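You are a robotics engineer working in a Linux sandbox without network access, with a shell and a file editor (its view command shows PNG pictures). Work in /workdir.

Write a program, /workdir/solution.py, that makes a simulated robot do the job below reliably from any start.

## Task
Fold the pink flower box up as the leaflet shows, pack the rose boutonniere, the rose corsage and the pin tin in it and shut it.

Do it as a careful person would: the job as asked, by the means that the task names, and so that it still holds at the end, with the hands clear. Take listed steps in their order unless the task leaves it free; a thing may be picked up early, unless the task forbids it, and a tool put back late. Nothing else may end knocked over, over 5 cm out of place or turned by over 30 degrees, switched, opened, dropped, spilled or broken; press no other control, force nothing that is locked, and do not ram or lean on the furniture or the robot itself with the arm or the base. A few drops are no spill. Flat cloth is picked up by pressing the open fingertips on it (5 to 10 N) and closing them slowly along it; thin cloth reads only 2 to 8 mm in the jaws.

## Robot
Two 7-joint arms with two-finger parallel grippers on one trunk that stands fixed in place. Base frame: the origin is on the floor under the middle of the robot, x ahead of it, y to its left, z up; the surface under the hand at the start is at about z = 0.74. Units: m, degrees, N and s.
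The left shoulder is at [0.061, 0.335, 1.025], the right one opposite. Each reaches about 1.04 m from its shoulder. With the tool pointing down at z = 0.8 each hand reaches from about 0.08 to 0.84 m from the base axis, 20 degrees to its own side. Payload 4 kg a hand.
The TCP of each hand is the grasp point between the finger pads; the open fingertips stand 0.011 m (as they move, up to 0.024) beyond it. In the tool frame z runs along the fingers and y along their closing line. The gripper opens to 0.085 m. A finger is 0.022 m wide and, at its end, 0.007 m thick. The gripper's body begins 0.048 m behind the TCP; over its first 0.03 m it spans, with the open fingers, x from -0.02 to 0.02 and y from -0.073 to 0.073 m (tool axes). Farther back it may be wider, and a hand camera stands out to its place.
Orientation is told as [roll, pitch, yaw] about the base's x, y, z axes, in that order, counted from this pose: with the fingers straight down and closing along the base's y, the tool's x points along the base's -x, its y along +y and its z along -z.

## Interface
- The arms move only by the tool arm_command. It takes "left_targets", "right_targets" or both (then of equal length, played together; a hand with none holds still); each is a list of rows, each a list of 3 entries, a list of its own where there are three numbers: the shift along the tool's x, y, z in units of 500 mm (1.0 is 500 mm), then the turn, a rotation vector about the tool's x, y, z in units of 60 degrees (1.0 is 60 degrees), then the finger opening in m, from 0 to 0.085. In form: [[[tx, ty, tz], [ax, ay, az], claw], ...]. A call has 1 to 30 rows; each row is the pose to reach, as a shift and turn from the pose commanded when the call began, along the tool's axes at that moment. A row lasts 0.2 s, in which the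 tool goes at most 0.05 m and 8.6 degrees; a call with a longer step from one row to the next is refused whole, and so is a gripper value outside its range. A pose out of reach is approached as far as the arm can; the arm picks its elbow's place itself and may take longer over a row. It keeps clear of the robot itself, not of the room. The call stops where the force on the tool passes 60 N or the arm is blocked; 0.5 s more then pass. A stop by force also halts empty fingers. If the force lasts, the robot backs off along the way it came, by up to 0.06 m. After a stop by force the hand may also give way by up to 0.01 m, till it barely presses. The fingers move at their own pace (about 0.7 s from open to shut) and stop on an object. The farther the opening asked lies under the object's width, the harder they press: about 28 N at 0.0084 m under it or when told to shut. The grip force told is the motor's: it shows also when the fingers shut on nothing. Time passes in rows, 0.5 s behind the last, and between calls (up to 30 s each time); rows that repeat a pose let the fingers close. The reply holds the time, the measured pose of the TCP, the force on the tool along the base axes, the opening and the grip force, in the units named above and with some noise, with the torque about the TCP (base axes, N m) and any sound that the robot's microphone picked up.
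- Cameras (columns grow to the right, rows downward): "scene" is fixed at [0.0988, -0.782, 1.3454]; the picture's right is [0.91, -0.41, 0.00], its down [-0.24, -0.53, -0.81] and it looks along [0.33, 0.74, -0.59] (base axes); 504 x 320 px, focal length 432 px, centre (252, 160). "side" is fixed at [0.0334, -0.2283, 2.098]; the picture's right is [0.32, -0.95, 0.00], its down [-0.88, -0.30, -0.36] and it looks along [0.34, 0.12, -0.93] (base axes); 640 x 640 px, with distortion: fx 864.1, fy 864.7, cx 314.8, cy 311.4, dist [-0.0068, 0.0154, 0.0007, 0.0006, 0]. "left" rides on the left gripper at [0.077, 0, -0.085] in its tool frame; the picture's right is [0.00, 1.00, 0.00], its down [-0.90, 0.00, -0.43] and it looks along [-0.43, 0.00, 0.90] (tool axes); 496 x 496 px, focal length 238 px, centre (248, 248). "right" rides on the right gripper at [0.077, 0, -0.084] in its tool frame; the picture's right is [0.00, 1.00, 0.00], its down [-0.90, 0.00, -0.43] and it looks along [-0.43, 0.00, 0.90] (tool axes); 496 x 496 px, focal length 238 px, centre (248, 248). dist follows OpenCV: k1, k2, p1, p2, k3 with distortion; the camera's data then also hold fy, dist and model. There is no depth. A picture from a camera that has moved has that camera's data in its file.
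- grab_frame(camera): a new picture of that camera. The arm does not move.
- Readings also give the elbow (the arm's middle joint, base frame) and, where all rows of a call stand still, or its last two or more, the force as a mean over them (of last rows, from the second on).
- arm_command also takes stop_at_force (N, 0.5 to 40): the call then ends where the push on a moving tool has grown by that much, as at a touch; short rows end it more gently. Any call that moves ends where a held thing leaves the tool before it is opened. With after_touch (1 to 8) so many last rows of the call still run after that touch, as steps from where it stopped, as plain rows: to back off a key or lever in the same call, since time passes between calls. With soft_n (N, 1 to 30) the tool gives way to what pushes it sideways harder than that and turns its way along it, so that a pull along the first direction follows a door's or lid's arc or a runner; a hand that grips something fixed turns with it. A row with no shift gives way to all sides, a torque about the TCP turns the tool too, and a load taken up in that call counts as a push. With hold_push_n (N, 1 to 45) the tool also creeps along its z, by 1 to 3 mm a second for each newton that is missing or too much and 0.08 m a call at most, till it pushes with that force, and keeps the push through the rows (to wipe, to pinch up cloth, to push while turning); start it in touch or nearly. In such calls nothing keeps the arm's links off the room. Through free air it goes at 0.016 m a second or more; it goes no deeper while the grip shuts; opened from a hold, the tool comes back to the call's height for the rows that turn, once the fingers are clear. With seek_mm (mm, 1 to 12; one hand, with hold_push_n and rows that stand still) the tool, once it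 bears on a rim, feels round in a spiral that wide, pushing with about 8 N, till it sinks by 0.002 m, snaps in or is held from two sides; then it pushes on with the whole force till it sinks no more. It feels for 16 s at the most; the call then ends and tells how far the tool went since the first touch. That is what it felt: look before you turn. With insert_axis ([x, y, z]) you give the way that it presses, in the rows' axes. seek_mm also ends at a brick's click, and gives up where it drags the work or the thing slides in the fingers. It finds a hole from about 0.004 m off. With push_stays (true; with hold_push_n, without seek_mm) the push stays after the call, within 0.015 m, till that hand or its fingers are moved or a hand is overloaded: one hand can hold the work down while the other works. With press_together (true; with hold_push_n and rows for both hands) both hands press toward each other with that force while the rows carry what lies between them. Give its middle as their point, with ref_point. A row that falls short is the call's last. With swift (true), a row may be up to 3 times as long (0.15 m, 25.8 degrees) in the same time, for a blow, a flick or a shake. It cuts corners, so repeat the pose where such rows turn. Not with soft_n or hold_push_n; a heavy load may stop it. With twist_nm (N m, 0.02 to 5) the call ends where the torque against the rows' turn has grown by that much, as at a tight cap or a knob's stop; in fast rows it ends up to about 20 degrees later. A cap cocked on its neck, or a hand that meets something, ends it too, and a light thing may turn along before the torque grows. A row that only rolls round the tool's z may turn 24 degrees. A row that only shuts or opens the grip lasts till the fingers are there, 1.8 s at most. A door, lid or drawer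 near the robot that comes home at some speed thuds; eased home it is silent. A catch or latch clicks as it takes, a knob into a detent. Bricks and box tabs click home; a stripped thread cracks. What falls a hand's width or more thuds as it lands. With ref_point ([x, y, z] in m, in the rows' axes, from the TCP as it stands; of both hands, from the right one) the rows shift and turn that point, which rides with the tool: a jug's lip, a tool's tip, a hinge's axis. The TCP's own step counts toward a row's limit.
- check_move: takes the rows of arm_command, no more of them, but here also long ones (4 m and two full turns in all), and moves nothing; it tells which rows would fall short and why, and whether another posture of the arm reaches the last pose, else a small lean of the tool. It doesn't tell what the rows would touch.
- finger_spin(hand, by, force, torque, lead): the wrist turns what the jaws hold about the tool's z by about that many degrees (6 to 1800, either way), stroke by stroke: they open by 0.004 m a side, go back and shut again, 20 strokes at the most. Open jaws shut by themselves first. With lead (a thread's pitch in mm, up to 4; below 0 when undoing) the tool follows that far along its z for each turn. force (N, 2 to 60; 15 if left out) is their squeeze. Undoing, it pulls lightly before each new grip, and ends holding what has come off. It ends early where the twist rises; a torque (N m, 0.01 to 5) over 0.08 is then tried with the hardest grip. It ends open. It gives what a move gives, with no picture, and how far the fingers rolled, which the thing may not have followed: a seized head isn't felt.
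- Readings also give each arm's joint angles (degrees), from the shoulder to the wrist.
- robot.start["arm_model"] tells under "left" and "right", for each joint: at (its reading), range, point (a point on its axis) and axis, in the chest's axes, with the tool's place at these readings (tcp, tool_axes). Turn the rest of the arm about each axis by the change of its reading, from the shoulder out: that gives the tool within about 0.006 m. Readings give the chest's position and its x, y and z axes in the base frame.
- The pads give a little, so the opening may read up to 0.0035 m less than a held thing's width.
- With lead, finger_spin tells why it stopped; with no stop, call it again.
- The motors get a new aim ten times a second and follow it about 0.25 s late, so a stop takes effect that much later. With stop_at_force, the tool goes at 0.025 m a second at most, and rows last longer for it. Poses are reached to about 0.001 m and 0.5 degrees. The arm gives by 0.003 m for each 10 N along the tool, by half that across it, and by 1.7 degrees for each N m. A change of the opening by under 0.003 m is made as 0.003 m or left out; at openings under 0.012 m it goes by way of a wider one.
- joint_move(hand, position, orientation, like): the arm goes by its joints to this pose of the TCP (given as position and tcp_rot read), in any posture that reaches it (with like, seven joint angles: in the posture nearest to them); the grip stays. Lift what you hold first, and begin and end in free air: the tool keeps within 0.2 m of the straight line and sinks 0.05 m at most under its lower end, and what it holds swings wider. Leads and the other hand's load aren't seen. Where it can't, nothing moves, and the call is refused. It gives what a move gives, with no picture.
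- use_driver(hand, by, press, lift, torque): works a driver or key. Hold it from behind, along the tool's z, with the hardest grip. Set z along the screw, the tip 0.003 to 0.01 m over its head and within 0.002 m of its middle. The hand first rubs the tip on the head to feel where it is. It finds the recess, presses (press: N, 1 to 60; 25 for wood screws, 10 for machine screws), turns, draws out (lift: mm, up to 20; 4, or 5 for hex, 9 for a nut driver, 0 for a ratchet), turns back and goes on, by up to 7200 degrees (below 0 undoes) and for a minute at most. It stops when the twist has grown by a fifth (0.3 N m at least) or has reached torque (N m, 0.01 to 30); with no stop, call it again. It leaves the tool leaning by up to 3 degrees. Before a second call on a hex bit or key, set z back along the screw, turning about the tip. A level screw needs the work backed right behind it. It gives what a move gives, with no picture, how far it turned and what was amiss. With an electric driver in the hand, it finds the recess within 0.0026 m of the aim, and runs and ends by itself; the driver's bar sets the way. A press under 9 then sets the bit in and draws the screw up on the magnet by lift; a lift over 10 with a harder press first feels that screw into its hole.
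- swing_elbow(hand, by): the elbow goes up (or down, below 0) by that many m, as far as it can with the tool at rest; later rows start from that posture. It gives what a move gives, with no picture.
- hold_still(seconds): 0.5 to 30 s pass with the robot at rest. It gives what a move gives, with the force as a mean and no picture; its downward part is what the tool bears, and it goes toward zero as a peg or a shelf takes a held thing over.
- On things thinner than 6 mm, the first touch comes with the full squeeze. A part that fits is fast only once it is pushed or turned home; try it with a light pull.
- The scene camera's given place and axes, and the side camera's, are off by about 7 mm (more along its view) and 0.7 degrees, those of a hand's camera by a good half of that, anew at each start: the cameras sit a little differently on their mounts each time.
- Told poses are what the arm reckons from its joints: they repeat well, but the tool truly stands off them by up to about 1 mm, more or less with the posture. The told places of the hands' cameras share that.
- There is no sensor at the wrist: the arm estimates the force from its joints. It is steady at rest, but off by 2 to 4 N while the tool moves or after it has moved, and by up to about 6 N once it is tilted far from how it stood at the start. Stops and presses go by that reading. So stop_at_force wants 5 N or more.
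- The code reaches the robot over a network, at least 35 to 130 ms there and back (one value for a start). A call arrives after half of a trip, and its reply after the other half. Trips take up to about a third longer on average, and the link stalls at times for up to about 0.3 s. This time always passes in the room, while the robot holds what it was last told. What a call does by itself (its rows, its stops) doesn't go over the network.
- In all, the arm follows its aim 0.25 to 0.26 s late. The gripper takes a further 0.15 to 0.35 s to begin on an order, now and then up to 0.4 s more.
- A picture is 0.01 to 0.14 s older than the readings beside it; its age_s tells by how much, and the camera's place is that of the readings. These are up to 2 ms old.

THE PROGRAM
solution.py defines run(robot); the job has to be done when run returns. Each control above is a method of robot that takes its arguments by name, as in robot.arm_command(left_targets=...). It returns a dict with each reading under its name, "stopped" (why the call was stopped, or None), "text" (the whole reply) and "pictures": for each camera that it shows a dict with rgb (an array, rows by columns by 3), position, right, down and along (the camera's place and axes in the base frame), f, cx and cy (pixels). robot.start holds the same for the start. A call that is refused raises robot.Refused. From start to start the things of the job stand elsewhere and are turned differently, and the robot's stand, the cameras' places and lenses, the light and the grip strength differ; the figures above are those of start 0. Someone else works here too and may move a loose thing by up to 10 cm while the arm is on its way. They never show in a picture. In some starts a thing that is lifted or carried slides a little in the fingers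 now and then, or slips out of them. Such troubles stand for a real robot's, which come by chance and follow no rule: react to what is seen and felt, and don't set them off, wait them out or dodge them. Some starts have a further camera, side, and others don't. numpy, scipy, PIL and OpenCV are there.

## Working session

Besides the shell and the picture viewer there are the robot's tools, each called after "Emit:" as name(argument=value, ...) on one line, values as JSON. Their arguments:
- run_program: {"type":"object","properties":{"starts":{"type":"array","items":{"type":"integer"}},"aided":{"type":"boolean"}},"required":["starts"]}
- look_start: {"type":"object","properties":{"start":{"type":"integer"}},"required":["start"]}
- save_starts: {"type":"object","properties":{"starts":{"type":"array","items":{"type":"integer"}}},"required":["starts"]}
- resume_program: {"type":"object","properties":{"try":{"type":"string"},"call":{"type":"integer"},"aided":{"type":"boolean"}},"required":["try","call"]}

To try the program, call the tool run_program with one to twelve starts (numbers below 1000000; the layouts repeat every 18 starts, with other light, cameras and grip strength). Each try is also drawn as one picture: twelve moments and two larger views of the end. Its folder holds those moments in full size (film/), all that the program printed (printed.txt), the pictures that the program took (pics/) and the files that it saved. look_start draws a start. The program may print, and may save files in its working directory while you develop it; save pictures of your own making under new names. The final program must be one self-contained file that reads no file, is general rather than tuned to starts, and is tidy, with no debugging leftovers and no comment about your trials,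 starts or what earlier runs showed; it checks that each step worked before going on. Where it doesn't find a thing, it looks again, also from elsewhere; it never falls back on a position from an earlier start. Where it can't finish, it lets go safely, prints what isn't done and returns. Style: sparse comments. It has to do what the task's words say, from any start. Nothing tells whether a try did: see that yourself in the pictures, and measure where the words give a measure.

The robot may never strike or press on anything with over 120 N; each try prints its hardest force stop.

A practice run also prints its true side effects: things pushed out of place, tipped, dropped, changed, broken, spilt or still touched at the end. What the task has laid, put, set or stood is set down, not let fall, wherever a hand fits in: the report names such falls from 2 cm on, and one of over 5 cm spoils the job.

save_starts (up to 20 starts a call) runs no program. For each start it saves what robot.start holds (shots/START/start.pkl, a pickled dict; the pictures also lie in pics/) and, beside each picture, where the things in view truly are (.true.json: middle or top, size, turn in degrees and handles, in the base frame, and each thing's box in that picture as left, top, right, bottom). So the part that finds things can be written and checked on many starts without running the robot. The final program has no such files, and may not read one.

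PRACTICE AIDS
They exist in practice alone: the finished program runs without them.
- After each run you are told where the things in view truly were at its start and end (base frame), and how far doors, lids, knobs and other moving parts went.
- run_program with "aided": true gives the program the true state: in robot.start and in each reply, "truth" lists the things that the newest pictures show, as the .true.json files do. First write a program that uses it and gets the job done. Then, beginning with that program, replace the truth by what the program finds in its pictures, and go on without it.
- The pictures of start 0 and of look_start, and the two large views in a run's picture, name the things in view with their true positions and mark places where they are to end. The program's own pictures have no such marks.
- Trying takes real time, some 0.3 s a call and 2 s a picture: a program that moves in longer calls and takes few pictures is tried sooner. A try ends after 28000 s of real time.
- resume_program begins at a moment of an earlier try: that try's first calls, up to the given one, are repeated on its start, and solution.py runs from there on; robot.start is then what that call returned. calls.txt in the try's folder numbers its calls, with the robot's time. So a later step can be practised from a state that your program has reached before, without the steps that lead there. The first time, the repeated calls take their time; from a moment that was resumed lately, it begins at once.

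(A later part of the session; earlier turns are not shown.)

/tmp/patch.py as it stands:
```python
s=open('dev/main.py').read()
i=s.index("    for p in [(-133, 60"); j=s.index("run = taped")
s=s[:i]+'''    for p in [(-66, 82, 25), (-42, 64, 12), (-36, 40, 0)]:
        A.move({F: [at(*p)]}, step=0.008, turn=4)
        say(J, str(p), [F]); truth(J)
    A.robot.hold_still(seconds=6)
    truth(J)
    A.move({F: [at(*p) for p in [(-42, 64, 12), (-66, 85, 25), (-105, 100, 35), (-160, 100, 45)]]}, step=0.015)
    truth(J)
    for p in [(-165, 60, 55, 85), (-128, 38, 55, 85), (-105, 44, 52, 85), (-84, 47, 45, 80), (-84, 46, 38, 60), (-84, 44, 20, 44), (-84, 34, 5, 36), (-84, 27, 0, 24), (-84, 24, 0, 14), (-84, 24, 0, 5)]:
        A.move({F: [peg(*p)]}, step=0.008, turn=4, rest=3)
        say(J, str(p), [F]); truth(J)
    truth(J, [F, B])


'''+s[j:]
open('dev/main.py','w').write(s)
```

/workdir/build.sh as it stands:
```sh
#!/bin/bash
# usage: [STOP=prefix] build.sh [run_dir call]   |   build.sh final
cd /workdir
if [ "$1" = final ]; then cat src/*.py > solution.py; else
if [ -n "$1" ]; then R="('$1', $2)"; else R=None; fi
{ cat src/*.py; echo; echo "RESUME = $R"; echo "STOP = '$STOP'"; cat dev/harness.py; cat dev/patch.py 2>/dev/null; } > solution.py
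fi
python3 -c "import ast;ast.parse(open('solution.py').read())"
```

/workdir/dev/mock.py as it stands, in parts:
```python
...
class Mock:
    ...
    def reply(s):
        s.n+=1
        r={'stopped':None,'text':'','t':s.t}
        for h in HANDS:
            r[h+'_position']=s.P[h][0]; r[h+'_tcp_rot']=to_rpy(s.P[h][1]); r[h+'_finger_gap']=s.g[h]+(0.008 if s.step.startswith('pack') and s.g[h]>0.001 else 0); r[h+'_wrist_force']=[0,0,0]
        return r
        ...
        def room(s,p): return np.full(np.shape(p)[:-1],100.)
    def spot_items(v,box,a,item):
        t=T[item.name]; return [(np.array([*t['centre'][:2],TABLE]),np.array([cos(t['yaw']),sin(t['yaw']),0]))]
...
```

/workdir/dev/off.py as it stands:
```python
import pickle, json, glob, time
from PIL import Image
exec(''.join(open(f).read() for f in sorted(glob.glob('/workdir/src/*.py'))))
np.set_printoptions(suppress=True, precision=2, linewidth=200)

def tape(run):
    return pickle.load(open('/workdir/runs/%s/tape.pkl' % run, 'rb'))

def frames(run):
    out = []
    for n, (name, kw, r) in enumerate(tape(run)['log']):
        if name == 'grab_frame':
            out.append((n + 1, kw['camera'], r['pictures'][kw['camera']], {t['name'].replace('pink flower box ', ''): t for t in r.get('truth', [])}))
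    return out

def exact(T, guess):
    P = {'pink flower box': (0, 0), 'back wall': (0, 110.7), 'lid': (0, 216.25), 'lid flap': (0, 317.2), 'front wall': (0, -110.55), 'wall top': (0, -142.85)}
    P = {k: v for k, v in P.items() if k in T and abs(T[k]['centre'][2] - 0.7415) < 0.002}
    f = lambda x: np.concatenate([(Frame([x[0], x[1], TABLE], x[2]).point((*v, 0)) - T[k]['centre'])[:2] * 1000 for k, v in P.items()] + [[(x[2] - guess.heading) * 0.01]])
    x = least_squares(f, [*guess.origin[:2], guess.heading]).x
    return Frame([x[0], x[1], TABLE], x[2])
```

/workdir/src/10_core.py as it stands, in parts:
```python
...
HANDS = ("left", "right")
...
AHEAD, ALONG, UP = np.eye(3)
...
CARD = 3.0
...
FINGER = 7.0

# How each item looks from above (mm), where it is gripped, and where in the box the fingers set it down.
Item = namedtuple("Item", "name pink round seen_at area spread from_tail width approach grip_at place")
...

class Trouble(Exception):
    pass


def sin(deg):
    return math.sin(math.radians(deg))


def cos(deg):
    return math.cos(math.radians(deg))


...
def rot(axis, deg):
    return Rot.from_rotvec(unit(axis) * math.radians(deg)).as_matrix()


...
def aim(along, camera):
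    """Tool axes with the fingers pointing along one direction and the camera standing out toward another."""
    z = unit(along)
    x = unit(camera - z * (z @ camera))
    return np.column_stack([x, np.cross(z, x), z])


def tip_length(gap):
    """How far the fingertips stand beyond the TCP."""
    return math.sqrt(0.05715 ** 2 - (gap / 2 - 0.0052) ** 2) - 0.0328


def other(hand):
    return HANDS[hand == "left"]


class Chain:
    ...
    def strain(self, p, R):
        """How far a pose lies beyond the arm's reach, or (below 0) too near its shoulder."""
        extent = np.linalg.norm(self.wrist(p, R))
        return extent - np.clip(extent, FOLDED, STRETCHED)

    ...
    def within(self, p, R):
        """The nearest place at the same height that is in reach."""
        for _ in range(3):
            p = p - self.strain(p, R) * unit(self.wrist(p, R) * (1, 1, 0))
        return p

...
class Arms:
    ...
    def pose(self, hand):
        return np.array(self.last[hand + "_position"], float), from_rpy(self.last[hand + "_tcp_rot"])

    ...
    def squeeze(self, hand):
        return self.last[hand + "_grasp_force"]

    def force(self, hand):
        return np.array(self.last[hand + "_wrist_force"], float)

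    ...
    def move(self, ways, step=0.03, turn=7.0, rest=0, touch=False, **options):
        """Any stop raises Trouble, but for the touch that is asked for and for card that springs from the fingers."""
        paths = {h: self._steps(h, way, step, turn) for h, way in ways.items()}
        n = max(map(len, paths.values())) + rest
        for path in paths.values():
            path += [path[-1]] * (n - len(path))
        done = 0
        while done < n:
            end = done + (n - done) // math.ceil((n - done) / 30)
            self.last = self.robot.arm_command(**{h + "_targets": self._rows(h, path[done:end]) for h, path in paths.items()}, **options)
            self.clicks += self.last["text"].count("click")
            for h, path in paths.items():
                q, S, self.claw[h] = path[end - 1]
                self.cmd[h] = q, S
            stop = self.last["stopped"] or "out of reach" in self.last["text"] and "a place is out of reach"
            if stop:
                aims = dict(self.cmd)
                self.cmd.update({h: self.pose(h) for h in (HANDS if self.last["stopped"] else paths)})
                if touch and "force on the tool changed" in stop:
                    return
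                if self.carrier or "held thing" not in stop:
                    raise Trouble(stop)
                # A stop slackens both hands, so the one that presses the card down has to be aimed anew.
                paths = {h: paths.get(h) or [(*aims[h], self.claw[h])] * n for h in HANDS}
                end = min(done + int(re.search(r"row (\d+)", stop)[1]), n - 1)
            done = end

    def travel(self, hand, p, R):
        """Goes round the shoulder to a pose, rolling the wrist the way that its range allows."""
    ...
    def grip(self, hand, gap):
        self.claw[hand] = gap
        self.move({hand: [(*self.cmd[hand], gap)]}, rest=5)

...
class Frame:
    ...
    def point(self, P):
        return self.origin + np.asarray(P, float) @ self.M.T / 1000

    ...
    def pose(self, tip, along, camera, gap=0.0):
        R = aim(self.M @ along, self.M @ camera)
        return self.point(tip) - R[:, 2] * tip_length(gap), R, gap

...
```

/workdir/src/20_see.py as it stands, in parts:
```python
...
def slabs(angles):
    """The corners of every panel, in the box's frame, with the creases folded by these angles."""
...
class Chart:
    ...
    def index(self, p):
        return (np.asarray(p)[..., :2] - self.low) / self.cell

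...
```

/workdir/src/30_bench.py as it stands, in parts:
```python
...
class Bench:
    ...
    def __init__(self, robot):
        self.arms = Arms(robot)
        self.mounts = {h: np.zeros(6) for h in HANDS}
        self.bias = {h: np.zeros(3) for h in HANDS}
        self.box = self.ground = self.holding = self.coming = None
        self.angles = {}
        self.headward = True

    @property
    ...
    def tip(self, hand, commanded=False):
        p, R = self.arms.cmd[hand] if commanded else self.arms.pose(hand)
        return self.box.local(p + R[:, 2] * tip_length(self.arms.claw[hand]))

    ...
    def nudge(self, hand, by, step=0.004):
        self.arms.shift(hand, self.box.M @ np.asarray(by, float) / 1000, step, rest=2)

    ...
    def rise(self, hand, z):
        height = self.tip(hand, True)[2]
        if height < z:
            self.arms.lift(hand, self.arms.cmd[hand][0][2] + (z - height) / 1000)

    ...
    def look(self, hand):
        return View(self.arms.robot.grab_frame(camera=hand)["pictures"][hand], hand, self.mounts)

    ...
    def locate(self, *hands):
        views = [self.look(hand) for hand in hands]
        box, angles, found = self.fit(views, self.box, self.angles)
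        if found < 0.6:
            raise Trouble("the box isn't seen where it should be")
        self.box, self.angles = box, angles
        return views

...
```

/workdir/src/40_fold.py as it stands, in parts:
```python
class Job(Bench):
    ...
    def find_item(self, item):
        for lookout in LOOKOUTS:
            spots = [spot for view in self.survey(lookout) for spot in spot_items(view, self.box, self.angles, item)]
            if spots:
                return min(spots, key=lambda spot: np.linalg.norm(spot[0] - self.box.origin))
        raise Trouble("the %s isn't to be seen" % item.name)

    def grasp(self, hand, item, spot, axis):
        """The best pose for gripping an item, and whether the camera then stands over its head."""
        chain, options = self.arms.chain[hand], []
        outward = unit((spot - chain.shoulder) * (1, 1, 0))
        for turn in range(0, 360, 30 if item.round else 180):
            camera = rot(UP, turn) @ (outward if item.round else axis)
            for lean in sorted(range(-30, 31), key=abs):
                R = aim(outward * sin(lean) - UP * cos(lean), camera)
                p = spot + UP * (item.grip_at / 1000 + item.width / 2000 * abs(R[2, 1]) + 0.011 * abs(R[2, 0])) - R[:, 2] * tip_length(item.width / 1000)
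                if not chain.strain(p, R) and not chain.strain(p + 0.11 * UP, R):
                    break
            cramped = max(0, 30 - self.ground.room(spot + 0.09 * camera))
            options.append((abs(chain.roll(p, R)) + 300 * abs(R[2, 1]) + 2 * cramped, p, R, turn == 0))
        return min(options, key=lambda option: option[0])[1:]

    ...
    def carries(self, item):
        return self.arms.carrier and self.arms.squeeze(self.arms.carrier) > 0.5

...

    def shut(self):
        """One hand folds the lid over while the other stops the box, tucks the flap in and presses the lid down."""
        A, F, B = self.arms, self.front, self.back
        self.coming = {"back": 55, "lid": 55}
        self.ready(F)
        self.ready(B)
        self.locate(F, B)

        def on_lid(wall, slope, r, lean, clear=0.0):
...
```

View /tmp/a.png

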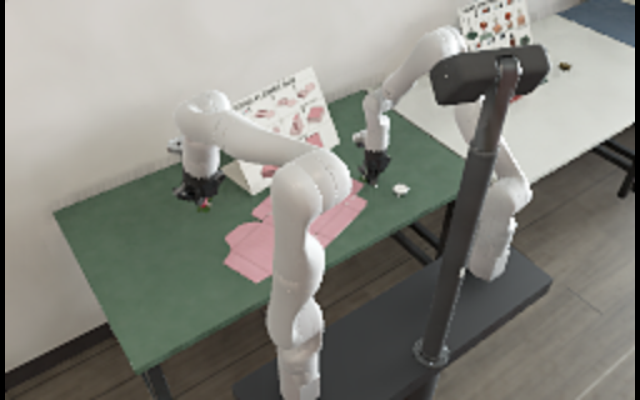

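```bash
cd /workdir && mkdir -p old/src_d && cp src/* old/src_d/ && mv dev/patch.py old/patch_grip.py && python3 - <<'E'
import re
p='src/10_core.py'; s=open(p).read()
a=s.index('# How each item looks'); b=s.index('class Trouble')
s=s[:a]+'''# How each item looks from above, how the jaws take it (turn: from across it), and its row in the tray; in mm.
Item = namedtuple("Item", "name pink round seen_at area spread from_tail turn width approach grip_at row")
ITEMS = (Item("rose boutonniere", False, False, 9, (600, 1900), (3.5, 9.8), 20, 0, 11.5, 36, 1, 2),
         Item("rose corsage", True, False, 20, (800, 2500), (5.0, 12.0), 0, 90, 50.6, 72, 6, -38),
         Item("pin tin", False, True, 12, (1500, 3600), (11.0, 15.0), 0, 90, 50, 72, 5, 48))


'''+s[b:]
s=s.replace('''def other(hand):''','''def clearance(p, R, gap, points):
    """How far a gripper that is open by so many mm, and its camera, keep from these points, in mm."""
    x, y, z = ((points - p) @ R * 1000).T
    h = tip_length(gap / 1000) * 1000 - z
    wide = np.interp(h, (0, 30, 45, 58, 88), np.maximum(gap / 2 + np.array([FINGER, 14, 32, 35, 33]), (0, 0, 0, 0, 62)))
    thick = np.interp(h, (0, 40, 45, 75, 85), (11, 13, 20, 20, 45))
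    return min(np.max([abs(y) - wide, abs(x) - thick, -h], 0).min(), np.max([abs(y) - 25, abs(x - 70) - 30, 80 - h], 0).min())


def other(hand):''')
s=s.replace('''                if self.carrier or "held thing" not in stop:
                    raise Trouble(stop)''','''                if "held thing" not in stop or self.carrier and not self.carries():
                    raise Trouble(stop)''')
s=s.replace('''    def force(self, hand):
        return np.array(self.last''','''    def carries(self):
        return self.carrier and self.squeeze(self.carrier) > 0.8

    def force(self, hand):
        return np.array(self.last''')
open(p,'w').write(s)

p='src/30_bench.py'; s=open(p).read()
s=s.replace("        self.headward = True\n","")
open(p,'w').write(s)

p='src/40_fold.py'; s=open(p).read()
a=s.index('    def grasp(self'); b=s.index('    def shut(self')
s=s[:a]+'''    def obstacles(self):
        """Points on the standing parts of the box."""
        points = []
        for corners in slabs(self.angles).values():
            face = corners[len(corners) // 2:]
            rim = np.vstack([np.linspace(a, b, int(np.linalg.norm(b - a) / 8) + 2) for a, b in zip(face, np.roll(face, 1, 0))])
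            points += [rim + (face.mean(0) - rim) * k for k in (0, 0.3, 0.6)]
        points = np.vstack(points)
        return self.box.point(points[points[:, 2] > 10])

    def grasp(self, hand, item, spot, axis):
        """The best pose for gripping an item: in reach, clear of the box, and as upright as may be."""
        chain, points, options = self.arms.chain[hand], self.obstacles(), []
        for turn in range(item.turn, 360, 30 if item.round else 180):
            camera = rot(UP, turn) @ (self.box.M[:, 0] if item.round else axis)
            cramped = max(0, 30 - self.ground.room(spot + 0.09 * camera))
            for lean, toward in [(0, 0)] + [(lean, toward) for lean in range(6, 31, 6) for toward in range(0, 360, 45)]:
                R = aim(rot(UP, toward) @ camera * sin(lean) - UP * cos(lean), camera)
                low = max(item.grip_at, 1 + (item.width / 2 + FINGER) * abs(R[2, 1]) + 11 * abs(R[2, 0]))
                p = spot + UP * item.seen_at / 1000 + R[:, 2] * ((item.seen_at - low) / cos(lean) / 1000 - tip_length(item.width / 1000))
                faults = 3 * max(0, 5 - clearance(p, R, item.approach, points)) + 5000 * abs(chain.strain(p, R)) + cramped / 2
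                roll = abs(chain.roll(p, R))
                options.append((faults + roll / 30 + max(0, roll - 150) + lean / 3 + 40 * abs(R[2, 1]), p, R))
        return min(options, key=lambda option: option[0])[1:]

    def close_on(self, hand, width):
        """Shuts the jaws by small steps till they hold; jaws that come in fast crush a flower."""
        for gap in np.arange(width + 6.6, max(4, width - 18), -3.2):
            self.arms.grip(hand, gap / 1000)
            if self.arms.squeeze(hand) > 2:
                return True
        return False

    def peer(self, hand, spot, camera, z):
        """Looks down on a place, from this height of the TCP."""
        R = aim(-UP, camera)
        self.arms.travel(hand, self.arms.chain[hand].within(spot - 0.06 * R[:, 0] + z * UP, R), R)
        return self.look(hand)

    def pick(self, item):
        A = self.arms
        spot, axis = self.find_item(item)
        hand = HANDS[int(spot[1] < 0)]
        A.grip(hand, item.approach / 1000)
        p, R = self.grasp(hand, item, spot, axis)
        A.travel(hand, A.chain[hand].within(p - 0.22 * R[:, 2], R), R)
        for _ in range(5):
            A.travel(hand, A.chain[hand].within(p - 0.11 * R[:, 2] - 0.03 * R[:, 0], R), R)
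            spots = spot_items(self.look(hand), self.box, self.angles, item)
            if not spots:
                break
            aimed, (spot, axis) = (p, R), min(spots, key=lambda new: np.linalg.norm(new[0] - spot))
            p, R = self.grasp(hand, item, spot, axis)
            if np.linalg.norm(p - aimed[0]) < 0.015 and R[:, 0] @ aimed[1][:, 0] > cos(35):
                A.move({hand: [(A.chain[hand].within(p - back * R[:, 2], R), R, A.claw[hand]) for back in (0.08, 0.04)]})
                A.move({hand: [(p, R, A.claw[hand])]}, rest=1, stop_at_force=9)
                if not self.close_on(hand, item.width):
                    A.grip(hand, item.approach / 1000)
                    raise Trouble("the %s isn't rightly in the jaws" % item.name)
                A.carrier, self.tilted = hand, np.linalg.norm(R[2, :2])
                return
        raise Trouble("the %s isn't where it was" % item.name)

    def pack(self, item):
        A = self.arms
        if not A.carries():
            A.carrier = None
            self.pick(item)
        hand, chain = A.carrier, A.chain[A.carrier]

        def over(z):
            poses = [self.box.pose((0, item.row, z), -UP, rot(UP, item.turn + turn) @ AHEAD, item.width / 1000)[:2] for turn in (0, 180)]
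            return (*min(poses, key=lambda pose: abs(chain.roll(*pose))), A.claw[hand])

        height, low = 90 if self.tip(hand)[1] < 70 else 215, CARD + item.grip_at + 1.5 + 30 * self.tilted
        self.rise(hand, 40)
        self.rise(hand, height)
        if self.tip(hand)[0] > 120:  # round the leaflet
            self.nudge(hand, (120 - self.tip(hand)[0], 0, 0), step=0.03)
        A.travel(hand, *over(height)[:2])
        A.move({hand: [over(90)]}, rest=1)
        self.locate(*HANDS)
        A.move({hand: [over(80), over(60)]})
        A.move({hand: [over(low)]}, rest=1, touch=True, stop_at_force=7)
        if not A.carries():
            raise Trouble("the %s has slipped out" % item.name)
        if self.tip(hand)[2] > low + 15:
            raise Trouble("the %s has met something on its way down" % item.name)
        A.grip(hand, (item.width + 10) / 1000)
        A.carrier = None
        self.rise(hand, 110)
        self.peer(hand, self.box.origin, A.cmd[hand][1][:, 0], 0.15)
        self.rise(hand, 215)

'''+s[b:]
open(p,'w').write(s)
E
sed -i 's/self.angles = {}$/self.angles = {}\n        self.tilted = 0.0/' src/30_bench.py
sed -i "s/r\[h+'_wrist_force'\]=\[0,0,0\]/r[h+'_wrist_force']=[0,0,0]; r[h+'_grasp_force']=5/" dev/mock.py
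time python3 dev/mock.py 2>&1 | cut -c1-260
```

```text
Traceback (most recent call last):
  File "/workdir/dev/mock.py", line 59, in <module>
    m.step=name; step()
                 ~~~~^^
  File "<string>", line 944, in lock_front
Trouble: the tabs haven't gone home
real	0m0.634s
user	0m0.770s
sys	0m0.016s
```

```bash
cd /workdir && sed -i "s/r={'stopped':None,'text':'','t':s.t}/r={'stopped':None,'text':'click','t':s.t}/" dev/mock.py && time python3 dev/mock.py 2>&1 | cut -c1-300
```

```text
0 [ 0.45 -0.06] 90 310 77 657 []
1 [ 0.47 -0.06] 90 310 77 661 []
2 [0.47 0.06] -90 310 77 663 []
3 [ 0.47 -0.06] 90 310 77 661 []
4 [ 0.45 -0.06] 90 310 77 659 []
5 [0.45 0.06] -90 310 77 661 []
6 [ 0.45 -0.06] 90 310 77 661 []
7 [ 0.45 -0.06] 90 310 77 660 []
8 [ 0.45 -0.06] 90 309 77 654 []
9 [ 0.45 -0.06] 90 311 77 665 []
10 [ 0.46 -0.06] 90 311 77 663 []
11 [ 0.47 -0.06] 90 309 77 659 []
12 [0.45 0.06] -90 310 77 660 []
13 [ 0.44 -0.07] 98 296 73 632 []
14 [ 0.47 -0.06] 90 311 77 663 []
15 [ 0.47 -0.06] 90 310 77 663 []
16 [0.47 0.06] -90 311 77 669 []
17 [0.47 0.06] -90 312 77 670 []
real	0m9.651s
user	0m9.744s
sys	0m0.044s
```

```bash
cd /workdir && ./build.sh
```

```text
(no output)
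```

Emit:
run_program(starts=[0,15,17,22,2,14], aided=true)

```text
start 0: the program ran to its end; ended at 811 s after 452 calls; force stops 0; side effects: none; picture: runs/047_start0/film.png
truly, at the start (base frame, m): pink flower box middle [0.463, -0.114, 0.741], turned -14.0 degrees; rose boutonniere middle [0.449, -0.391, 0.753], turned 7.0 degrees; pink flower box inside top [0.464, -0.113, 0.743], turned -14.0 degrees; rose corsage middle [0.588, 0.284, 0.755], turned 21.0 degrees; pin tin middle [0.357, -0.377, 0.75], turned -62.0 degrees; pink flower box left lid wing middle [0.414, 0.124, 0.741], turned to 0.0 degrees (shut 90.0, open 0.0); pink flower box lid middle [0.515, 0.096, 0.741], turned to 0.0 degrees (shut 90.0, open 0.0); pink flower box left back ear middle [0.377, 0.018, 0.741], turned to 0.0 degrees (shut 90.0, open 0.0); pink flower box back wall middle [0.49, -0.007, 0.741], turned to -0.0 degrees (shut 90.0, open 0.0); pink flower box lid flap middle [0.539, 0.194, 0.741], turned to 0.0 degrees (shut 90.0, open 0.0); pink flower box right lid wing middle [0.617, 0.074, 0.741], turned to 0.0 degrees (shut 90.0, open 0.0); pink flower box inner wall middle [0.421, -0.284, 0.741], turned to -0.0 degrees (shut 90.0, open 0.0); pink flower box wall top middle [0.429, -0.253, 0.741], turned to -0.0 degrees (shut 90.0, open 0.0); pink flower box right back ear middle [0.601, -0.037, 0.741], turned to 0.0 degrees (shut 90.0, open 0.0); pink flower box front wall middle [0.437, -0.222, 0.741], turned to -0.0 degrees (shut 90.0, open 0.0); pink flower box left side middle [0.351, -0.086, 0.741], turned to -0.0 degrees (shut 90.0, open 0.0)
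truly, at the end (base frame, m): pink flower box middle [0.448, -0.059, 0.741], turned -1.0 degrees; rose boutonniere middle [0.466, -0.059, 0.756], turned -1.0 degrees; pink flower box inside top [0.448, -0.057, 0.743], turned -1.0 degrees; rose corsage middle [0.449, -0.098, 0.758], turned 7.0 degrees; pin tin middle [0.449, -0.009, 0.753], turned 87.0 degrees; pink flower box wall top middle [0.447, -0.138, 0.8], turned to 81.2 degrees (shut 90.0, open 0.0); pink flower box lid flap middle [0.447, -0.129, 0.779], turned to 88.8 degrees (shut 90.0, open 0.0); pink flower box front wall middle [0.447, -0.141, 0.771], turned to 89.6 degrees (shut 90.0, open 0.0); pink flower box inner wall middle [0.447, -0.134, 0.772], turned to 98.0 degrees (shut 90.0, open 0.0); pink flower box left front ear middle [0.39, -0.137, 0.771], turned to 89.6 degrees (shut 90.0, open 0.0); pink flower box right front ear middle [0.504, -0.138, 0.771], turned to 89.6 degrees (shut 90.0, open 0.0); pink flower box lid middle [0.448, -0.052, 0.801], turned to 90.8 degrees (shut 90.0, open 0.0); pink flower box left lid wing middle [0.365, -0.055, 0.779], turned to 88.2 degrees (shut 90.0, open 0.0); pink flower box right lid wing middle [0.531, -0.057, 0.779], turned to 88.2 degrees (shut 90.0, open 0.0); pink flower box left side middle [0.361, -0.058, 0.771], turned to 89.9 degrees (shut 90.0, open 0.0); pink flower box right side middle [0.535, -0.06, 0.771], turned to 89.6 degrees (shut 90.0, open 0.0)
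truly, parts that move: pink flower box left lid wing turns from 90 (shut) to 0 (open) degrees: 0 at the start, 0 to 146.4 on the way, 88.2 at the end; pink flower box lid turns from 90 (shut) to 0 (open) degrees: 0 at the start, -0.5 to 90.8 on the way, 90.8 at the end; pink flower box left back ear turns from 90 (shut) to 0 (open) degrees: 0 at the start, -75 to 146.5 on the way, 89.5 at the end; pink flower box back wall turns from 90 (shut) to 0 (open) degrees: -0 at the start, -0.1 to 90.4 on the way, 87.7 at the end; pink flower box lid flap turns from 90 (shut) to 0 (open) degrees: 0 at the start, 0 to 109.9 on the way, 88.8 at the end; pink flower box right lid wing turns from 90 (shut) to 0 (open) degrees: 0 at the start, 0 to 144.3 on the way, 88.2 at the end; pink flower box inner wall turns from 90 (shut) to 0 (open) degrees: -0 at the start, -0 to 108.9 on the way, 98 at the end; pink flower box wall top turns from 90 (shut) to 0 (open) degrees: -0 at the start, -0 to 98.3 on the way, 81.2 at the end
#363    items bout [17.  2. 16.] t3 cors [136. 353.  15.] t0 in [ -87. -310.   10.] t0
#392    items bout [16.  2. 16.] t3 cors [ -1. -39.  18.] t0 in [ -89. -310.   10.] t0
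#424    items bout [18.  1. 16.] t3 cors [  1. -39.  18.] t0 in [ 0. 50. 13.] t0
#452    items bout [21.  9. 16.] t3 cors [  5. -31.  18.] t0 in [ 3. 58. 13.] t0
#452 The box is folded, packed and shut.

start 15: the program ran to its end; ended at 822 s after 458 calls; force stops 0; side effects: none; picture: runs/047_start15/film.png
truly, at the start (base frame, m): pink flower box middle [0.567, -0.056, 0.741], turned 18.0 degrees; rose boutonniere middle [0.558, -0.303, 0.753], turned -5.0 degrees; pink flower box inside top [0.567, -0.054, 0.743], turned 18.0 degrees; rose corsage middle [0.78, 0.219, 0.755], turned 145.0 degrees; pin tin middle [0.452, -0.349, 0.75], turned 57.0 degrees; pink flower box lid middle [0.499, 0.15, 0.741], turned to 0.0 degrees (shut 90.0, open 0.0); pink flower box right lid wing middle [0.598, 0.185, 0.741], turned to 0.0 degrees (shut 90.0, open 0.0); pink flower box lid flap middle [0.468, 0.245, 0.741], turned to 0.0 degrees (shut 90.0, open 0.0); pink flower box back wall middle [0.532, 0.049, 0.741], turned to -0.0 degrees (shut 90.0, open 0.0); pink flower box left lid wing middle [0.399, 0.12, 0.741], turned to 0.0 degrees (shut 90.0, open 0.0); pink flower box right back ear middle [0.643, 0.082, 0.741], turned to 0.0 degrees (shut 90.0, open 0.0); pink flower box left back ear middle [0.424, 0.01, 0.741], turned to 0.0 degrees (shut 90.0, open 0.0); pink flower box left front ear middle [0.491, -0.194, 0.741], turned to -0.0 degrees (shut 90.0, open 0.0); pink flower box inner wall middle [0.622, -0.222, 0.741], turned to -0.0 degrees (shut 90.0, open 0.0); pink flower box wall top middle [0.612, -0.192, 0.741], turned to -0.0 degrees (shut 90.0, open 0.0); pink flower box right side middle [0.677, -0.02, 0.741], turned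 to -0.0 degrees (shut 90.0, open 0.0)
truly, at the end (base frame, m): pink flower box middle [0.452, -0.058, 0.741], turned -2.0 degrees; rose boutonniere middle [0.47, -0.058, 0.756], turned -3.0 degrees; pink flower box inside top [0.452, -0.056, 0.743], turned -2.0 degrees; rose corsage middle [0.448, -0.101, 0.758], turned 5.0 degrees; pin tin middle [0.454, -0.01, 0.753], turned 176.0 degrees; pink flower box wall top middle [0.449, -0.137, 0.8], turned to 81.6 degrees (shut 90.0, open 0.0); pink flower box lid flap middle [0.449, -0.128, 0.779], turned to 88.9 degrees (shut 90.0, open 0.0); pink flower box front wall middle [0.449, -0.14, 0.771], turned to 89.6 degrees (shut 90.0, open 0.0); pink flower box inner wall middle [0.449, -0.133, 0.772], turned to 97.6 degrees (shut 90.0, open 0.0); pink flower box right front ear middle [0.506, -0.139, 0.771], turned to 89.6 degrees (shut 90.0, open 0.0); pink flower box left front ear middle [0.391, -0.134, 0.771], turned to 89.6 degrees (shut 90.0, open 0.0); pink flower box lid middle [0.452, -0.051, 0.802], turned to 90.7 degrees (shut 90.0, open 0.0); pink flower box left lid wing middle [0.369, -0.052, 0.779], turned to 88.2 degrees (shut 90.0, open 0.0); pink flower box right lid wing middle [0.535, -0.058, 0.779], turned to 88.1 degrees (shut 90.0, open 0.0); pink flower box left side middle [0.365, -0.055, 0.771], turned to 89.7 degrees (shut 90.0, open 0.0); pink flower box right side middle [0.539, -0.062, 0.771], turned to 89.1 degrees (shut 90.0, open 0.0)
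truly, parts that move: pink flower box lid turns from 90 (shut) to 0 (open) degrees: 0 at the start, -0.4 to 90.7 on the way, 90.7 at the end; pink flower box right lid wing turns from 90 (shut) to 0 (open) degrees: 0 at the start, 0 to 145 on the way, 88.1 at the end; pink flower box lid flap turns from 90 (shut) to 0 (open) degrees: 0 at the start, 0 to 110.6 on the way, 88.9 at the end; pink flower box back wall turns from 90 (shut) to 0 (open) degrees: -0 at the start, -0 to 90.4 on the way, 87.7 at the end; pink flower box left lid wing turns from 90 (shut) to 0 (open) degrees: 0 at the start, 0 to 144.3 on the way, 88.2 at the end; pink flower box right back ear turns from 90 (shut) to 0 (open) degrees: 0 at the start, -63.5 to 143.4 on the way, 89.4 at the end; pink flower box left back ear turns from 90 (shut) to 0 (open) degrees: 0 at the start, -73.7 to 145.7 on the way, 89.5 at the end; pink flower box left front ear turns from 90 (shut) to 0 (open) degrees: -0 at the start, -73.8 to 143.2 on the way, 89.6 at the end
#373    items bout [17.  2. 16.] t3 cors [315. 297.  15.] t0 in [  12. -284.   10.] t0
#402    items bout [19.  3. 16.] t3 cors [ -1. -41.  18.] t0 in [  10. -284.   10.] t0
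#430    items bout [18.  3. 16.] t3 cors [ -3. -41.  18.] t0 in [ 1. 50. 13.] t0
#458    items bout [19.  9. 16.] t3 cors [ -1. -35.  18.] t0 in [ 1. 56. 13.] t0
#458 The box is folded, packed and shut.

start 17: the program ran to its end; ended at 1085 s after 593 calls; force stops 0; side effects: none; picture: runs/047_start17/film.png
truly, at the start (base frame, m): pink flower box middle [0.61, 0.078, 0.741], turned -174.0 degrees; rose boutonniere middle [0.724, -0.297, 0.753], turned -3.0 degrees; pink flower box inside top [0.61, 0.077, 0.743], turned -174.0 degrees; rose corsage middle [0.718, 0.47, 0.755], turned -47.0 degrees; pin tin middle [0.8, -0.382, 0.75], turned 141.0 degrees; pink flower box right lid wing middle [0.528, -0.151, 0.741], turned to 0.0 degrees (shut 90.0, open 0.0); pink flower box lid middle [0.632, -0.137, 0.741], turned to 0.0 degrees (shut 90.0, open 0.0); pink flower box lid flap middle [0.642, -0.237, 0.741], turned to 0.0 degrees (shut 90.0, open 0.0); pink flower box right back ear middle [0.506, -0.041, 0.741], turned to 0.0 degrees (shut 90.0, open 0.0); pink flower box back wall middle [0.621, -0.032, 0.741], turned to -0.0 degrees (shut 90.0, open 0.0); pink flower box right front ear middle [0.484, 0.174, 0.741], turned to -0.0 degrees (shut 90.0, open 0.0); pink flower box left lid wing middle [0.736, -0.13, 0.741], turned to 0.0 degrees (shut 90.0, open 0.0); pink flower box right side middle [0.495, 0.066, 0.741], turned to -0.0 degrees (shut 90.0, open 0.0); pink flower box front wall middle [0.598, 0.189, 0.741], turned to -0.0 degrees (shut 90.0, open 0.0); pink flower box wall top middle [0.595, 0.221, 0.741], turned to -0.0 degrees (shut 90.0, open 0.0); pink flower box inner wall middle [0.592, 0.252, 0.741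], turned to -0.0 degrees (shut 90.0, open 0.0)
truly, at the end (base frame, m): pink flower box middle [0.498, 0.053, 0.741], turned -178.0 degrees; rose boutonniere middle [0.515, 0.054, 0.756], turned 4.0 degrees; pink flower box inside top [0.498, 0.051, 0.743], turned -178.0 degrees; rose corsage middle [0.496, 0.092, 0.758], turned -172.0 degrees; pin tin middle [0.496, 0.004, 0.753], turned -69.0 degrees; pink flower box wall top middle [0.495, 0.131, 0.8], turned to 81.5 degrees (shut 90.0, open 0.0); pink flower box lid flap middle [0.495, 0.123, 0.779], turned to 88.9 degrees (shut 90.0, open 0.0); pink flower box front wall middle [0.495, 0.134, 0.771], turned to 89.6 degrees (shut 90.0, open 0.0); pink flower box inner wall middle [0.495, 0.127, 0.772], turned to 97.7 degrees (shut 90.0, open 0.0); pink flower box right front ear middle [0.438, 0.129, 0.771], turned to 89.6 degrees (shut 90.0, open 0.0); pink flower box left front ear middle [0.552, 0.133, 0.771], turned to 89.6 degrees (shut 90.0, open 0.0); pink flower box lid middle [0.498, 0.045, 0.802], turned to 90.8 degrees (shut 90.0, open 0.0); pink flower box right lid wing middle [0.415, 0.046, 0.779], turned to 88.5 degrees (shut 90.0, open 0.0); pink flower box left lid wing middle [0.581, 0.053, 0.779], turned to 88.1 degrees (shut 90.0, open 0.0); pink flower box right side middle [0.411, 0.049, 0.771], turned to 89.5 degrees (shut 90.0, open 0.0); pink flower box left side middle [0.585, 0.056, 0.771], turned to 89.2 degrees (shut 90.0, open 0.0)
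truly, parts that move: pink flower box right lid wing turns from 90 (shut) to 0 (open) degrees: 0 at the start, 0 to 151 on the way, 88.5 at the end; pink flower box lid turns from 90 (shut) to 0 (open) degrees: 0 at the start, -0.3 to 90.8 on the way, 90.8 at the end; pink flower box lid flap turns from 90 (shut) to 0 (open) degrees: 0 at the start, 0 to 111.3 on the way, 88.9 at the end; pink flower box right back ear turns from 90 (shut) to 0 (open) degrees: 0 at the start, -73.2 to 145.5 on the way, 89.5 at the end; pink flower box back wall turns from 90 (shut) to 0 (open) degrees: -0 at the start, -0 to 90.4 on the way, 87.7 at the end; pink flower box right front ear turns from 90 (shut) to 0 (open) degrees: -0 at the start, -73.3 to 143.7 on the way, 89.6 at the end; pink flower box left lid wing turns from 90 (shut) to 0 (open) degrees: 0 at the start, 0 to 146.1 on the way, 88.1 at the end; pink flower box right side turns from 90 (shut) to 0 (open) degrees: -0 at the start, -0 to 159.5 on the way, 89.5 at the end
#193 Trouble in raising the front wall: the card hasn't stayed as it was folded
#263 Trouble in locking the front wall: the card hasn't stayed as it was folded
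#327 Trouble in creasing the back wall: the card hasn't stayed as it was folded
#486    items bout [19.  1. 16.] t3 cors [ 238. -399.   15.] t0 in [288. 455.  10.] t0
#501 Trouble in packing the rose corsage: stopped in row 2 (left hand): the held thing left the tool; the commanded pose is now the mea
#536    items bout [19.  3. 16.] t3 cors [  1. -35.  18.] t1 in [283. 460.  10.] t0
#565    items bout [20.  1. 16.] t3 cors [  2. -36.  18.] t1 in [-1. 50. 13.] t0
#593    items bout [19.  8. 16.] t3 cors [  1. -30.  18.] t1 in [-2. 58. 13.] t0
#593 The box is folded, packed and shut.

start 22: the program ran to its end; ended at 827 s after 448 calls; force stops 0; side effects: none; picture: runs/047_start22/film.png
truly, at the start (base frame, m): pink flower box middle [0.4, -0.046, 0.741], turned -1.0 degrees; rose boutonniere middle [0.478, -0.348, 0.753], turned 6.0 degrees; pink flower box inside top [0.4, -0.044, 0.743], turned -1.0 degrees; rose corsage middle [0.573, 0.391, 0.755], turned 154.0 degrees; pin tin middle [0.27, -0.434, 0.75], turned -97.0 degrees; pink flower box inner wall middle [0.396, -0.221, 0.741], turned to -0.0 degrees (shut 90.0, open 0.0); pink flower box back wall middle [0.403, 0.065, 0.741], turned to -0.0 degrees (shut 90.0, open 0.0); pink flower box right back ear middle [0.518, 0.059, 0.741], turned to 0.0 degrees (shut 90.0, open 0.0); pink flower box lid middle [0.406, 0.171, 0.741], turned to 0.0 degrees (shut 90.0, open 0.0); pink flower box wall top middle [0.396, -0.189, 0.741], turned to -0.0 degrees (shut 90.0, open 0.0); pink flower box right lid wing middle [0.51, 0.171, 0.741], turned to 0.0 degrees (shut 90.0, open 0.0); pink flower box right front ear middle [0.513, -0.156, 0.741], turned to -0.0 degrees (shut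 90.0, open 0.0); pink flower box front wall middle [0.397, -0.156, 0.741], turned to -0.0 degrees (shut 90.0, open 0.0); flower box leaflet middle [0.719, 0.076, 0.873], turned -93.0 degrees; pink flower box right side middle [0.516, -0.049, 0.741], turned to -0.0 degrees (shut 90.0, open 0.0); pink flower box left back ear middle [0.288, 0.065, 0.741], turned to 0.0 degrees (shut 90.0, open 0.0)
truly, at the end (base frame, m): pink flower box middle [0.397, -0.011, 0.741], turned 1.0 degrees; rose boutonniere middle [0.415, -0.009, 0.756], turned 0.0 degrees; pink flower box inside top [0.397, -0.01, 0.743], turned 1.0 degrees; rose corsage middle [0.394, -0.05, 0.758], turned 5.0 degrees; pin tin middle [0.399, 0.044, 0.753], turned 24.0 degrees; pink flower box wall top middle [0.398, -0.09, 0.8], turned to 82.1 degrees (shut 90.0, open 0.0); pink flower box lid flap middle [0.398, -0.081, 0.779], turned to 88.9 degrees (shut 90.0, open 0.0); pink flower box front wall middle [0.398, -0.093, 0.771], turned to 89.6 degrees (shut 90.0, open 0.0); pink flower box inner wall middle [0.398, -0.086, 0.772], turned to 97.2 degrees (shut 90.0, open 0.0); pink flower box right front ear middle [0.455, -0.089, 0.771], turned to 89.6 degrees (shut 90.0, open 0.0); pink flower box left front ear middle [0.341, -0.09, 0.771], turned to 89.6 degrees (shut 90.0, open 0.0); pink flower box lid middle [0.397, -0.004, 0.802], turned to 90.7 degrees (shut 90.0, open 0.0); pink flower box right lid wing middle [0.48, -0.007, 0.779], turned to 88.2 degrees (shut 90.0, open 0.0); pink flower box left lid wing middle [0.315, -0.009, 0.779], turned to 88.2 degrees (shut 90.0, open 0.0); pink flower box right side middle [0.484, -0.01, 0.771], turned to 89.6 degrees (shut 90.0, open 0.0);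 pink flower box left side middle [0.311, -0.012, 0.771], turned to 89.6 degrees (shut 90.0, open 0.0)
truly, parts that move: pink flower box inner wall turns from 90 (shut) to 0 (open) degrees: -0 at the start, -0 to 109.4 on the way, 97.2 at the end; pink flower box back wall turns from 90 (shut) to 0 (open) degrees: -0 at the start, -0.1 to 90.4 on the way, 87.7 at the end; pink flower box right back ear turns from 90 (shut) to 0 (open) degrees: 0 at the start, -69 to 145.2 on the way, 89.5 at the end; pink flower box lid turns from 90 (shut) to 0 (open) degrees: 0 at the start, -0.4 to 90.7 on the way, 90.7 at the end; pink flower box wall top turns from 90 (shut) to 0 (open) degrees: -0 at the start, -0 to 98.2 on the way, 82.1 at the end; pink flower box right lid wing turns from 90 (shut) to 0 (open) degrees: 0 at the start, 0 to 145.3 on the way, 88.2 at the end; pink flower box right front ear turns from 90 (shut) to 0 (open) degrees: -0 at the start, -69 to 145.3 on the way, 89.6 at the end; pink flower box front wall turns from 90 (shut) to 0 (open) degrees: -0 at the start, -0.1 to 90.4 on the way, 89.6 at the end
#359    items bout [18.  3. 16.] t3 cors [180. 408.  15.] t0 in [-131. -414.   10.] t0
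#388    items bout [20.  3. 16.] t3 cors [ -1. -38.  18.] t0 in [-126. -415.   10.] t0
#420    items bout [17.  3. 16.] t3 cors [ -4. -38.  18.] t0 in [ 2. 55. 13.] t0
#448    items bout [15. 10. 16.] t3 cors [ -6. -30.  18.] t0 in [-0. 64. 13.] t0
#448 The box is folded, packed and shut.

start 2: the program ran to its end; ended at 756 s after 437 calls; force stops 0; side effects: none; picture: runs/047_start2/film.png
truly, at the start (base frame, m): pink flower box middle [0.525, 0.008, 0.741], turned -142.0 degrees; rose boutonniere middle [0.529, -0.336, 0.753], turned 21.0 degrees; pink flower box inside top [0.526, 0.006, 0.743], turned -142.0 degrees; rose corsage middle [0.582, 0.376, 0.755], turned -154.0 degrees; pin tin middle [0.44, -0.34, 0.75], turned 4.0 degrees; pink flower box left front ear middle [0.55, 0.163, 0.741], turned to -0.0 degrees (shut 90.0, open 0.0); pink flower box wall top middle [0.437, 0.121, 0.741], turned to -0.0 degrees (shut 90.0, open 0.0); pink flower box front wall middle [0.457, 0.095, 0.741], turned to -0.0 degrees (shut 90.0, open 0.0); pink flower box inner wall middle [0.417, 0.146, 0.741], turned to -0.0 degrees (shut 90.0, open 0.0); pink flower box left side middle [0.616, 0.079, 0.741], turned to -0.0 degrees (shut 90.0, open 0.0); pink flower box right lid wing middle [0.577, -0.23, 0.741], turned to 0.0 degrees (shut 90.0, open 0.0); pink flower box right back ear middle [0.5, -0.148, 0.741], turned to 0.0 degrees (shut 90.0, open 0.0); pink flower box right front ear middle [0.367, 0.022, 0.741], turned to -0.0 degrees (shut 90.0, open 0.0); pink flower box right side middle [0.433, -0.063, 0.741], turned to -0.0 degrees (shut 90.0, open 0.0); pink flower box lid middle [0.658, -0.163, 0.741], turned to 0.0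 degrees (shut 90.0, open 0.0); pink flower box left back ear middle [0.682, -0.006, 0.741], turned to 0.0 degrees (shut 90.0, open 0.0)
truly, at the end (base frame, m): pink flower box middle [0.455, 0.087, 0.741], turned -178.0 degrees; rose boutonniere middle [0.472, 0.087, 0.756], turned 3.0 degrees; pink flower box inside top [0.455, 0.085, 0.743], turned -178.0 degrees; rose corsage middle [0.456, 0.126, 0.758], turned -178.0 degrees; pin tin middle [0.44, -0.34, 0.75], turned 4.0 degrees; pink flower box wall top middle [0.453, 0.165, 0.8], turned to 80.9 degrees (shut 90.0, open 0.0); pink flower box inner wall middle [0.453, 0.162, 0.772], turned to 98.3 degrees (shut 90.0, open 0.0); pink flower box front wall middle [0.453, 0.169, 0.771], turned to 89.6 degrees (shut 90.0, open 0.0); pink flower box left front ear middle [0.51, 0.167, 0.771], turned to 89.6 degrees (shut 90.0, open 0.0); pink flower box right front ear middle [0.396, 0.164, 0.771], turned to 89.6 degrees (shut 90.0, open 0.0); pink flower box left side middle [0.542, 0.089, 0.771], turned to 90.0 degrees (shut 90.0, open 0.0); pink flower box right side middle [0.369, 0.085, 0.771], turned to 89.9 degrees (shut 90.0, open 0.0); pink flower box left back ear middle [0.515, 0.009, 0.77], turned to 86.3 degrees (shut 90.0, open 0.0); pink flower box right back ear middle [0.4, 0.005, 0.771], turned to 86.2 degrees (shut 90.0, open 0.0); pink flower box left lid wing middle [0.544, -0.086, 0.846], turned to 86.5 degrees (shut 90.0, open 0.0); pink flower box right lid wing middle [0.375, -0.09, 0.845], turned to 82.2 degrees (shut 90.0, open 0.0)
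truly, parts that move: pink flower box left front ear turns from 90 (shut) to 0 (open) degrees: -0 at the start, -68.4 to 144 on the way, 89.6 at the end; pink flower box wall top turns from 90 (shut) to 0 (open) degrees: -0 at the start, -0 to 98.4 on the way, 80.9 at the end; pink flower box front wall turns from 90 (shut) to 0 (open) degrees: -0 at the start, -0.1 to 90.5 on the way, 89.6 at the end; pink flower box inner wall turns from 90 (shut) to 0 (open) degrees: -0 at the start, -0 to 110.3 on the way, 98.3 at the end; pink flower box left side turns from 90 (shut) to 0 (open) degrees: -0 at the start, -0 to 158 on the way, 90 at the end; pink flower box right lid wing turns from 90 (shut) to 0 (open) degrees: 0 at the start, 0 to 140.1 on the way, 82.2 at the end; pink flower box right back ear turns from 90 (shut) to 0 (open) degrees: 0 at the start, -74.8 to 146.9 on the way, 86.2 at the end; pink flower box right front ear turns from 90 (shut) to 0 (open) degrees: -0 at the start, -74.9 to 144.2 on the way, 89.6 at the end
#334 Trouble in standing the box on its floor: the box isn't seen where it should be
#381    items bout [19.  2. 16.] t3 cors [ 139. -283.   15.] t0 in [-28. 428.  10.] t0
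#403 Trouble in packing the rose corsage: the box isn't seen where it should be
#413 Trouble in packing the rose corsage: the box isn't seen where it should be
#423 Trouble in packing the rose corsage: the box isn't seen where it should be
#433 Trouble in packing the rose corsage: the box isn't seen where it should be
#433    items bout [16.  2. 16.] t3 cors [  2. -37.  96.] t1 in [-23. 429.  10.] t0
#437 Not done: packing the rose corsage, packing the pin tin, shutting the lid

start 14: the program ran to its end; ended at 936 s after 494 calls; force stops 0; side effects: none; picture: runs/047_start14/film.png
truly, at the start (base frame, m): pink flower box middle [0.579, -0.064, 0.741], turned 23.0 degrees; rose boutonniere middle [0.45, -0.332, 0.753], turned -33.0 degrees; pink flower box inside top [0.578, -0.063, 0.743], turned 23.0 degrees; rose corsage middle [0.554, 0.435, 0.755], turned 76.0 degrees; pin tin middle [0.627, -0.435, 0.75], turned -116.0 degrees; pink flower box back wall middle [0.534, 0.037, 0.741], turned to -0.0 degrees (shut 90.0, open 0.0); pink flower box lid middle [0.493, 0.134, 0.741], turned to 0.0 degrees (shut 90.0, open 0.0); pink flower box right back ear middle [0.642, 0.08, 0.741], turned to 0.0 degrees (shut 90.0, open 0.0); pink flower box right lid wing middle [0.587, 0.179, 0.741], turned to 0.0 degrees (shut 90.0, open 0.0); pink flower box left back ear middle [0.43, -0.011, 0.741], turned to 0.0 degrees (shut 90.0, open 0.0); pink flower box left lid wing middle [0.395, 0.096, 0.741], turned to 0.0 degrees (shut 90.0, open 0.0); pink flower box lid flap middle [0.452, 0.227, 0.741], turned to 0.0 degrees (shut 90.0, open 0.0); pink flower box left front ear middle [0.515, -0.209, 0.741], turned to -0.0 degrees (shut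 90.0, open 0.0); pink flower box right side middle [0.685, -0.018, 0.741], turned to -0.0 degrees (shut 90.0, open 0.0); pink flower box left side middle [0.472, -0.11, 0.741], turned to -0.0 degrees (shut 90.0, open 0.0); pink flower box wall top middle [0.635, -0.196, 0.741], turned to -0.0 degrees (shut 90.0, open 0.0)
truly, at the end (base frame, m): pink flower box middle [0.453, -0.05, 0.741], turned -2.0 degrees; rose boutonniere middle [0.471, -0.049, 0.756], turned -1.0 degrees; pink flower box inside top [0.453, -0.048, 0.743], turned -2.0 degrees; rose corsage middle [0.448, -0.09, 0.758], turned 2.0 degrees; pin tin middle [0.454, 0.0, 0.753], turned 5.0 degrees; pink flower box lid flap middle [0.451, -0.123, 0.866], turned to 38.5 degrees (shut 90.0, open 0.0); pink flower box wall top middle [0.451, -0.129, 0.8], turned to 82.2 degrees (shut 90.0, open 0.0); pink flower box front wall middle [0.451, -0.132, 0.771], turned to 89.6 degrees (shut 90.0, open 0.0); pink flower box inner wall middle [0.451, -0.125, 0.772], turned to 97.0 degrees (shut 90.0, open 0.0); pink flower box lid middle [0.453, -0.031, 0.835], turned to 67.2 degrees (shut 90.0, open 0.0); pink flower box right front ear middle [0.508, -0.13, 0.771], turned to 89.6 degrees (shut 90.0, open 0.0); pink flower box left front ear middle [0.393, -0.127, 0.771], turned to 89.6 degrees (shut 90.0, open 0.0); pink flower box right lid wing middle [0.536, -0.047, 0.817], turned to 88.0 degrees (shut 90.0, open 0.0); pink flower box left lid wing middle [0.37, -0.042, 0.817], turned to 87.8 degrees (shut 90.0, open 0.0); pink flower box right side middle [0.539, -0.052, 0.771], turned to 89.7 degrees (shut 90.0, open 0.0); pink flower box left side middle [0.366, -0.048, 0.771], turned to 89.5 degrees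 (shut 90.0, open 0.0)
truly, parts that move: pink flower box back wall turns from 90 (shut) to 0 (open) degrees: -0 at the start, -0 to 90.4 on the way, 84.9 at the end; pink flower box lid turns from 90 (shut) to 0 (open) degrees: 0 at the start, -0.4 to 89.6 on the way, 67.2 at the end; pink flower box right back ear turns from 90 (shut) to 0 (open) degrees: 0 at the start, -68.4 to 144.6 on the way, 89.3 at the end; pink flower box right lid wing turns from 90 (shut) to 0 (open) degrees: 0 at the start, 0 to 145.6 on the way, 88 at the end; pink flower box left back ear turns from 90 (shut) to 0 (open) degrees: 0 at the start, -73.7 to 145.1 on the way, 89.3 at the end; pink flower box left lid wing turns from 90 (shut) to 0 (open) degrees: 0 at the start, 0 to 145.4 on the way, 87.8 at the end; pink flower box lid flap turns from 90 (shut) to 0 (open) degrees: 0 at the start, 0 to 109.9 on the way, 38.5 at the end; pink flower box left front ear turns from 90 (shut) to 0 (open) degrees: -0 at the start, -73.8 to 145 on the way, 89.6 at the end
#319 Trouble in standing the box on its floor: the box isn't seen where it should be
#366    items bout [18.  2. 16.] t3 cors [ 87. 501.  15.] t0 in [ 186. -366.   10.] t0
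#395    items bout [20.  1. 16.] t3 cors [ -1. -39.  18.] t0 in [ 188. -367.   10.] t0
#424    items bout [17.  4. 16.] t3 cors [ -4. -37.  18.] t0 in [-1. 50. 13.] t0
#451 Trouble in shutting the lid: the lid hasn't stayed shut
#461 Trouble in shutting the lid: the box isn't seen where it should be
#494    items bout [18. 12. 16.] t3 cors [ -4. -30.  18.] t0 in [-0. 61. 13.] t0
#494 The box is folded, packed and shut.
```

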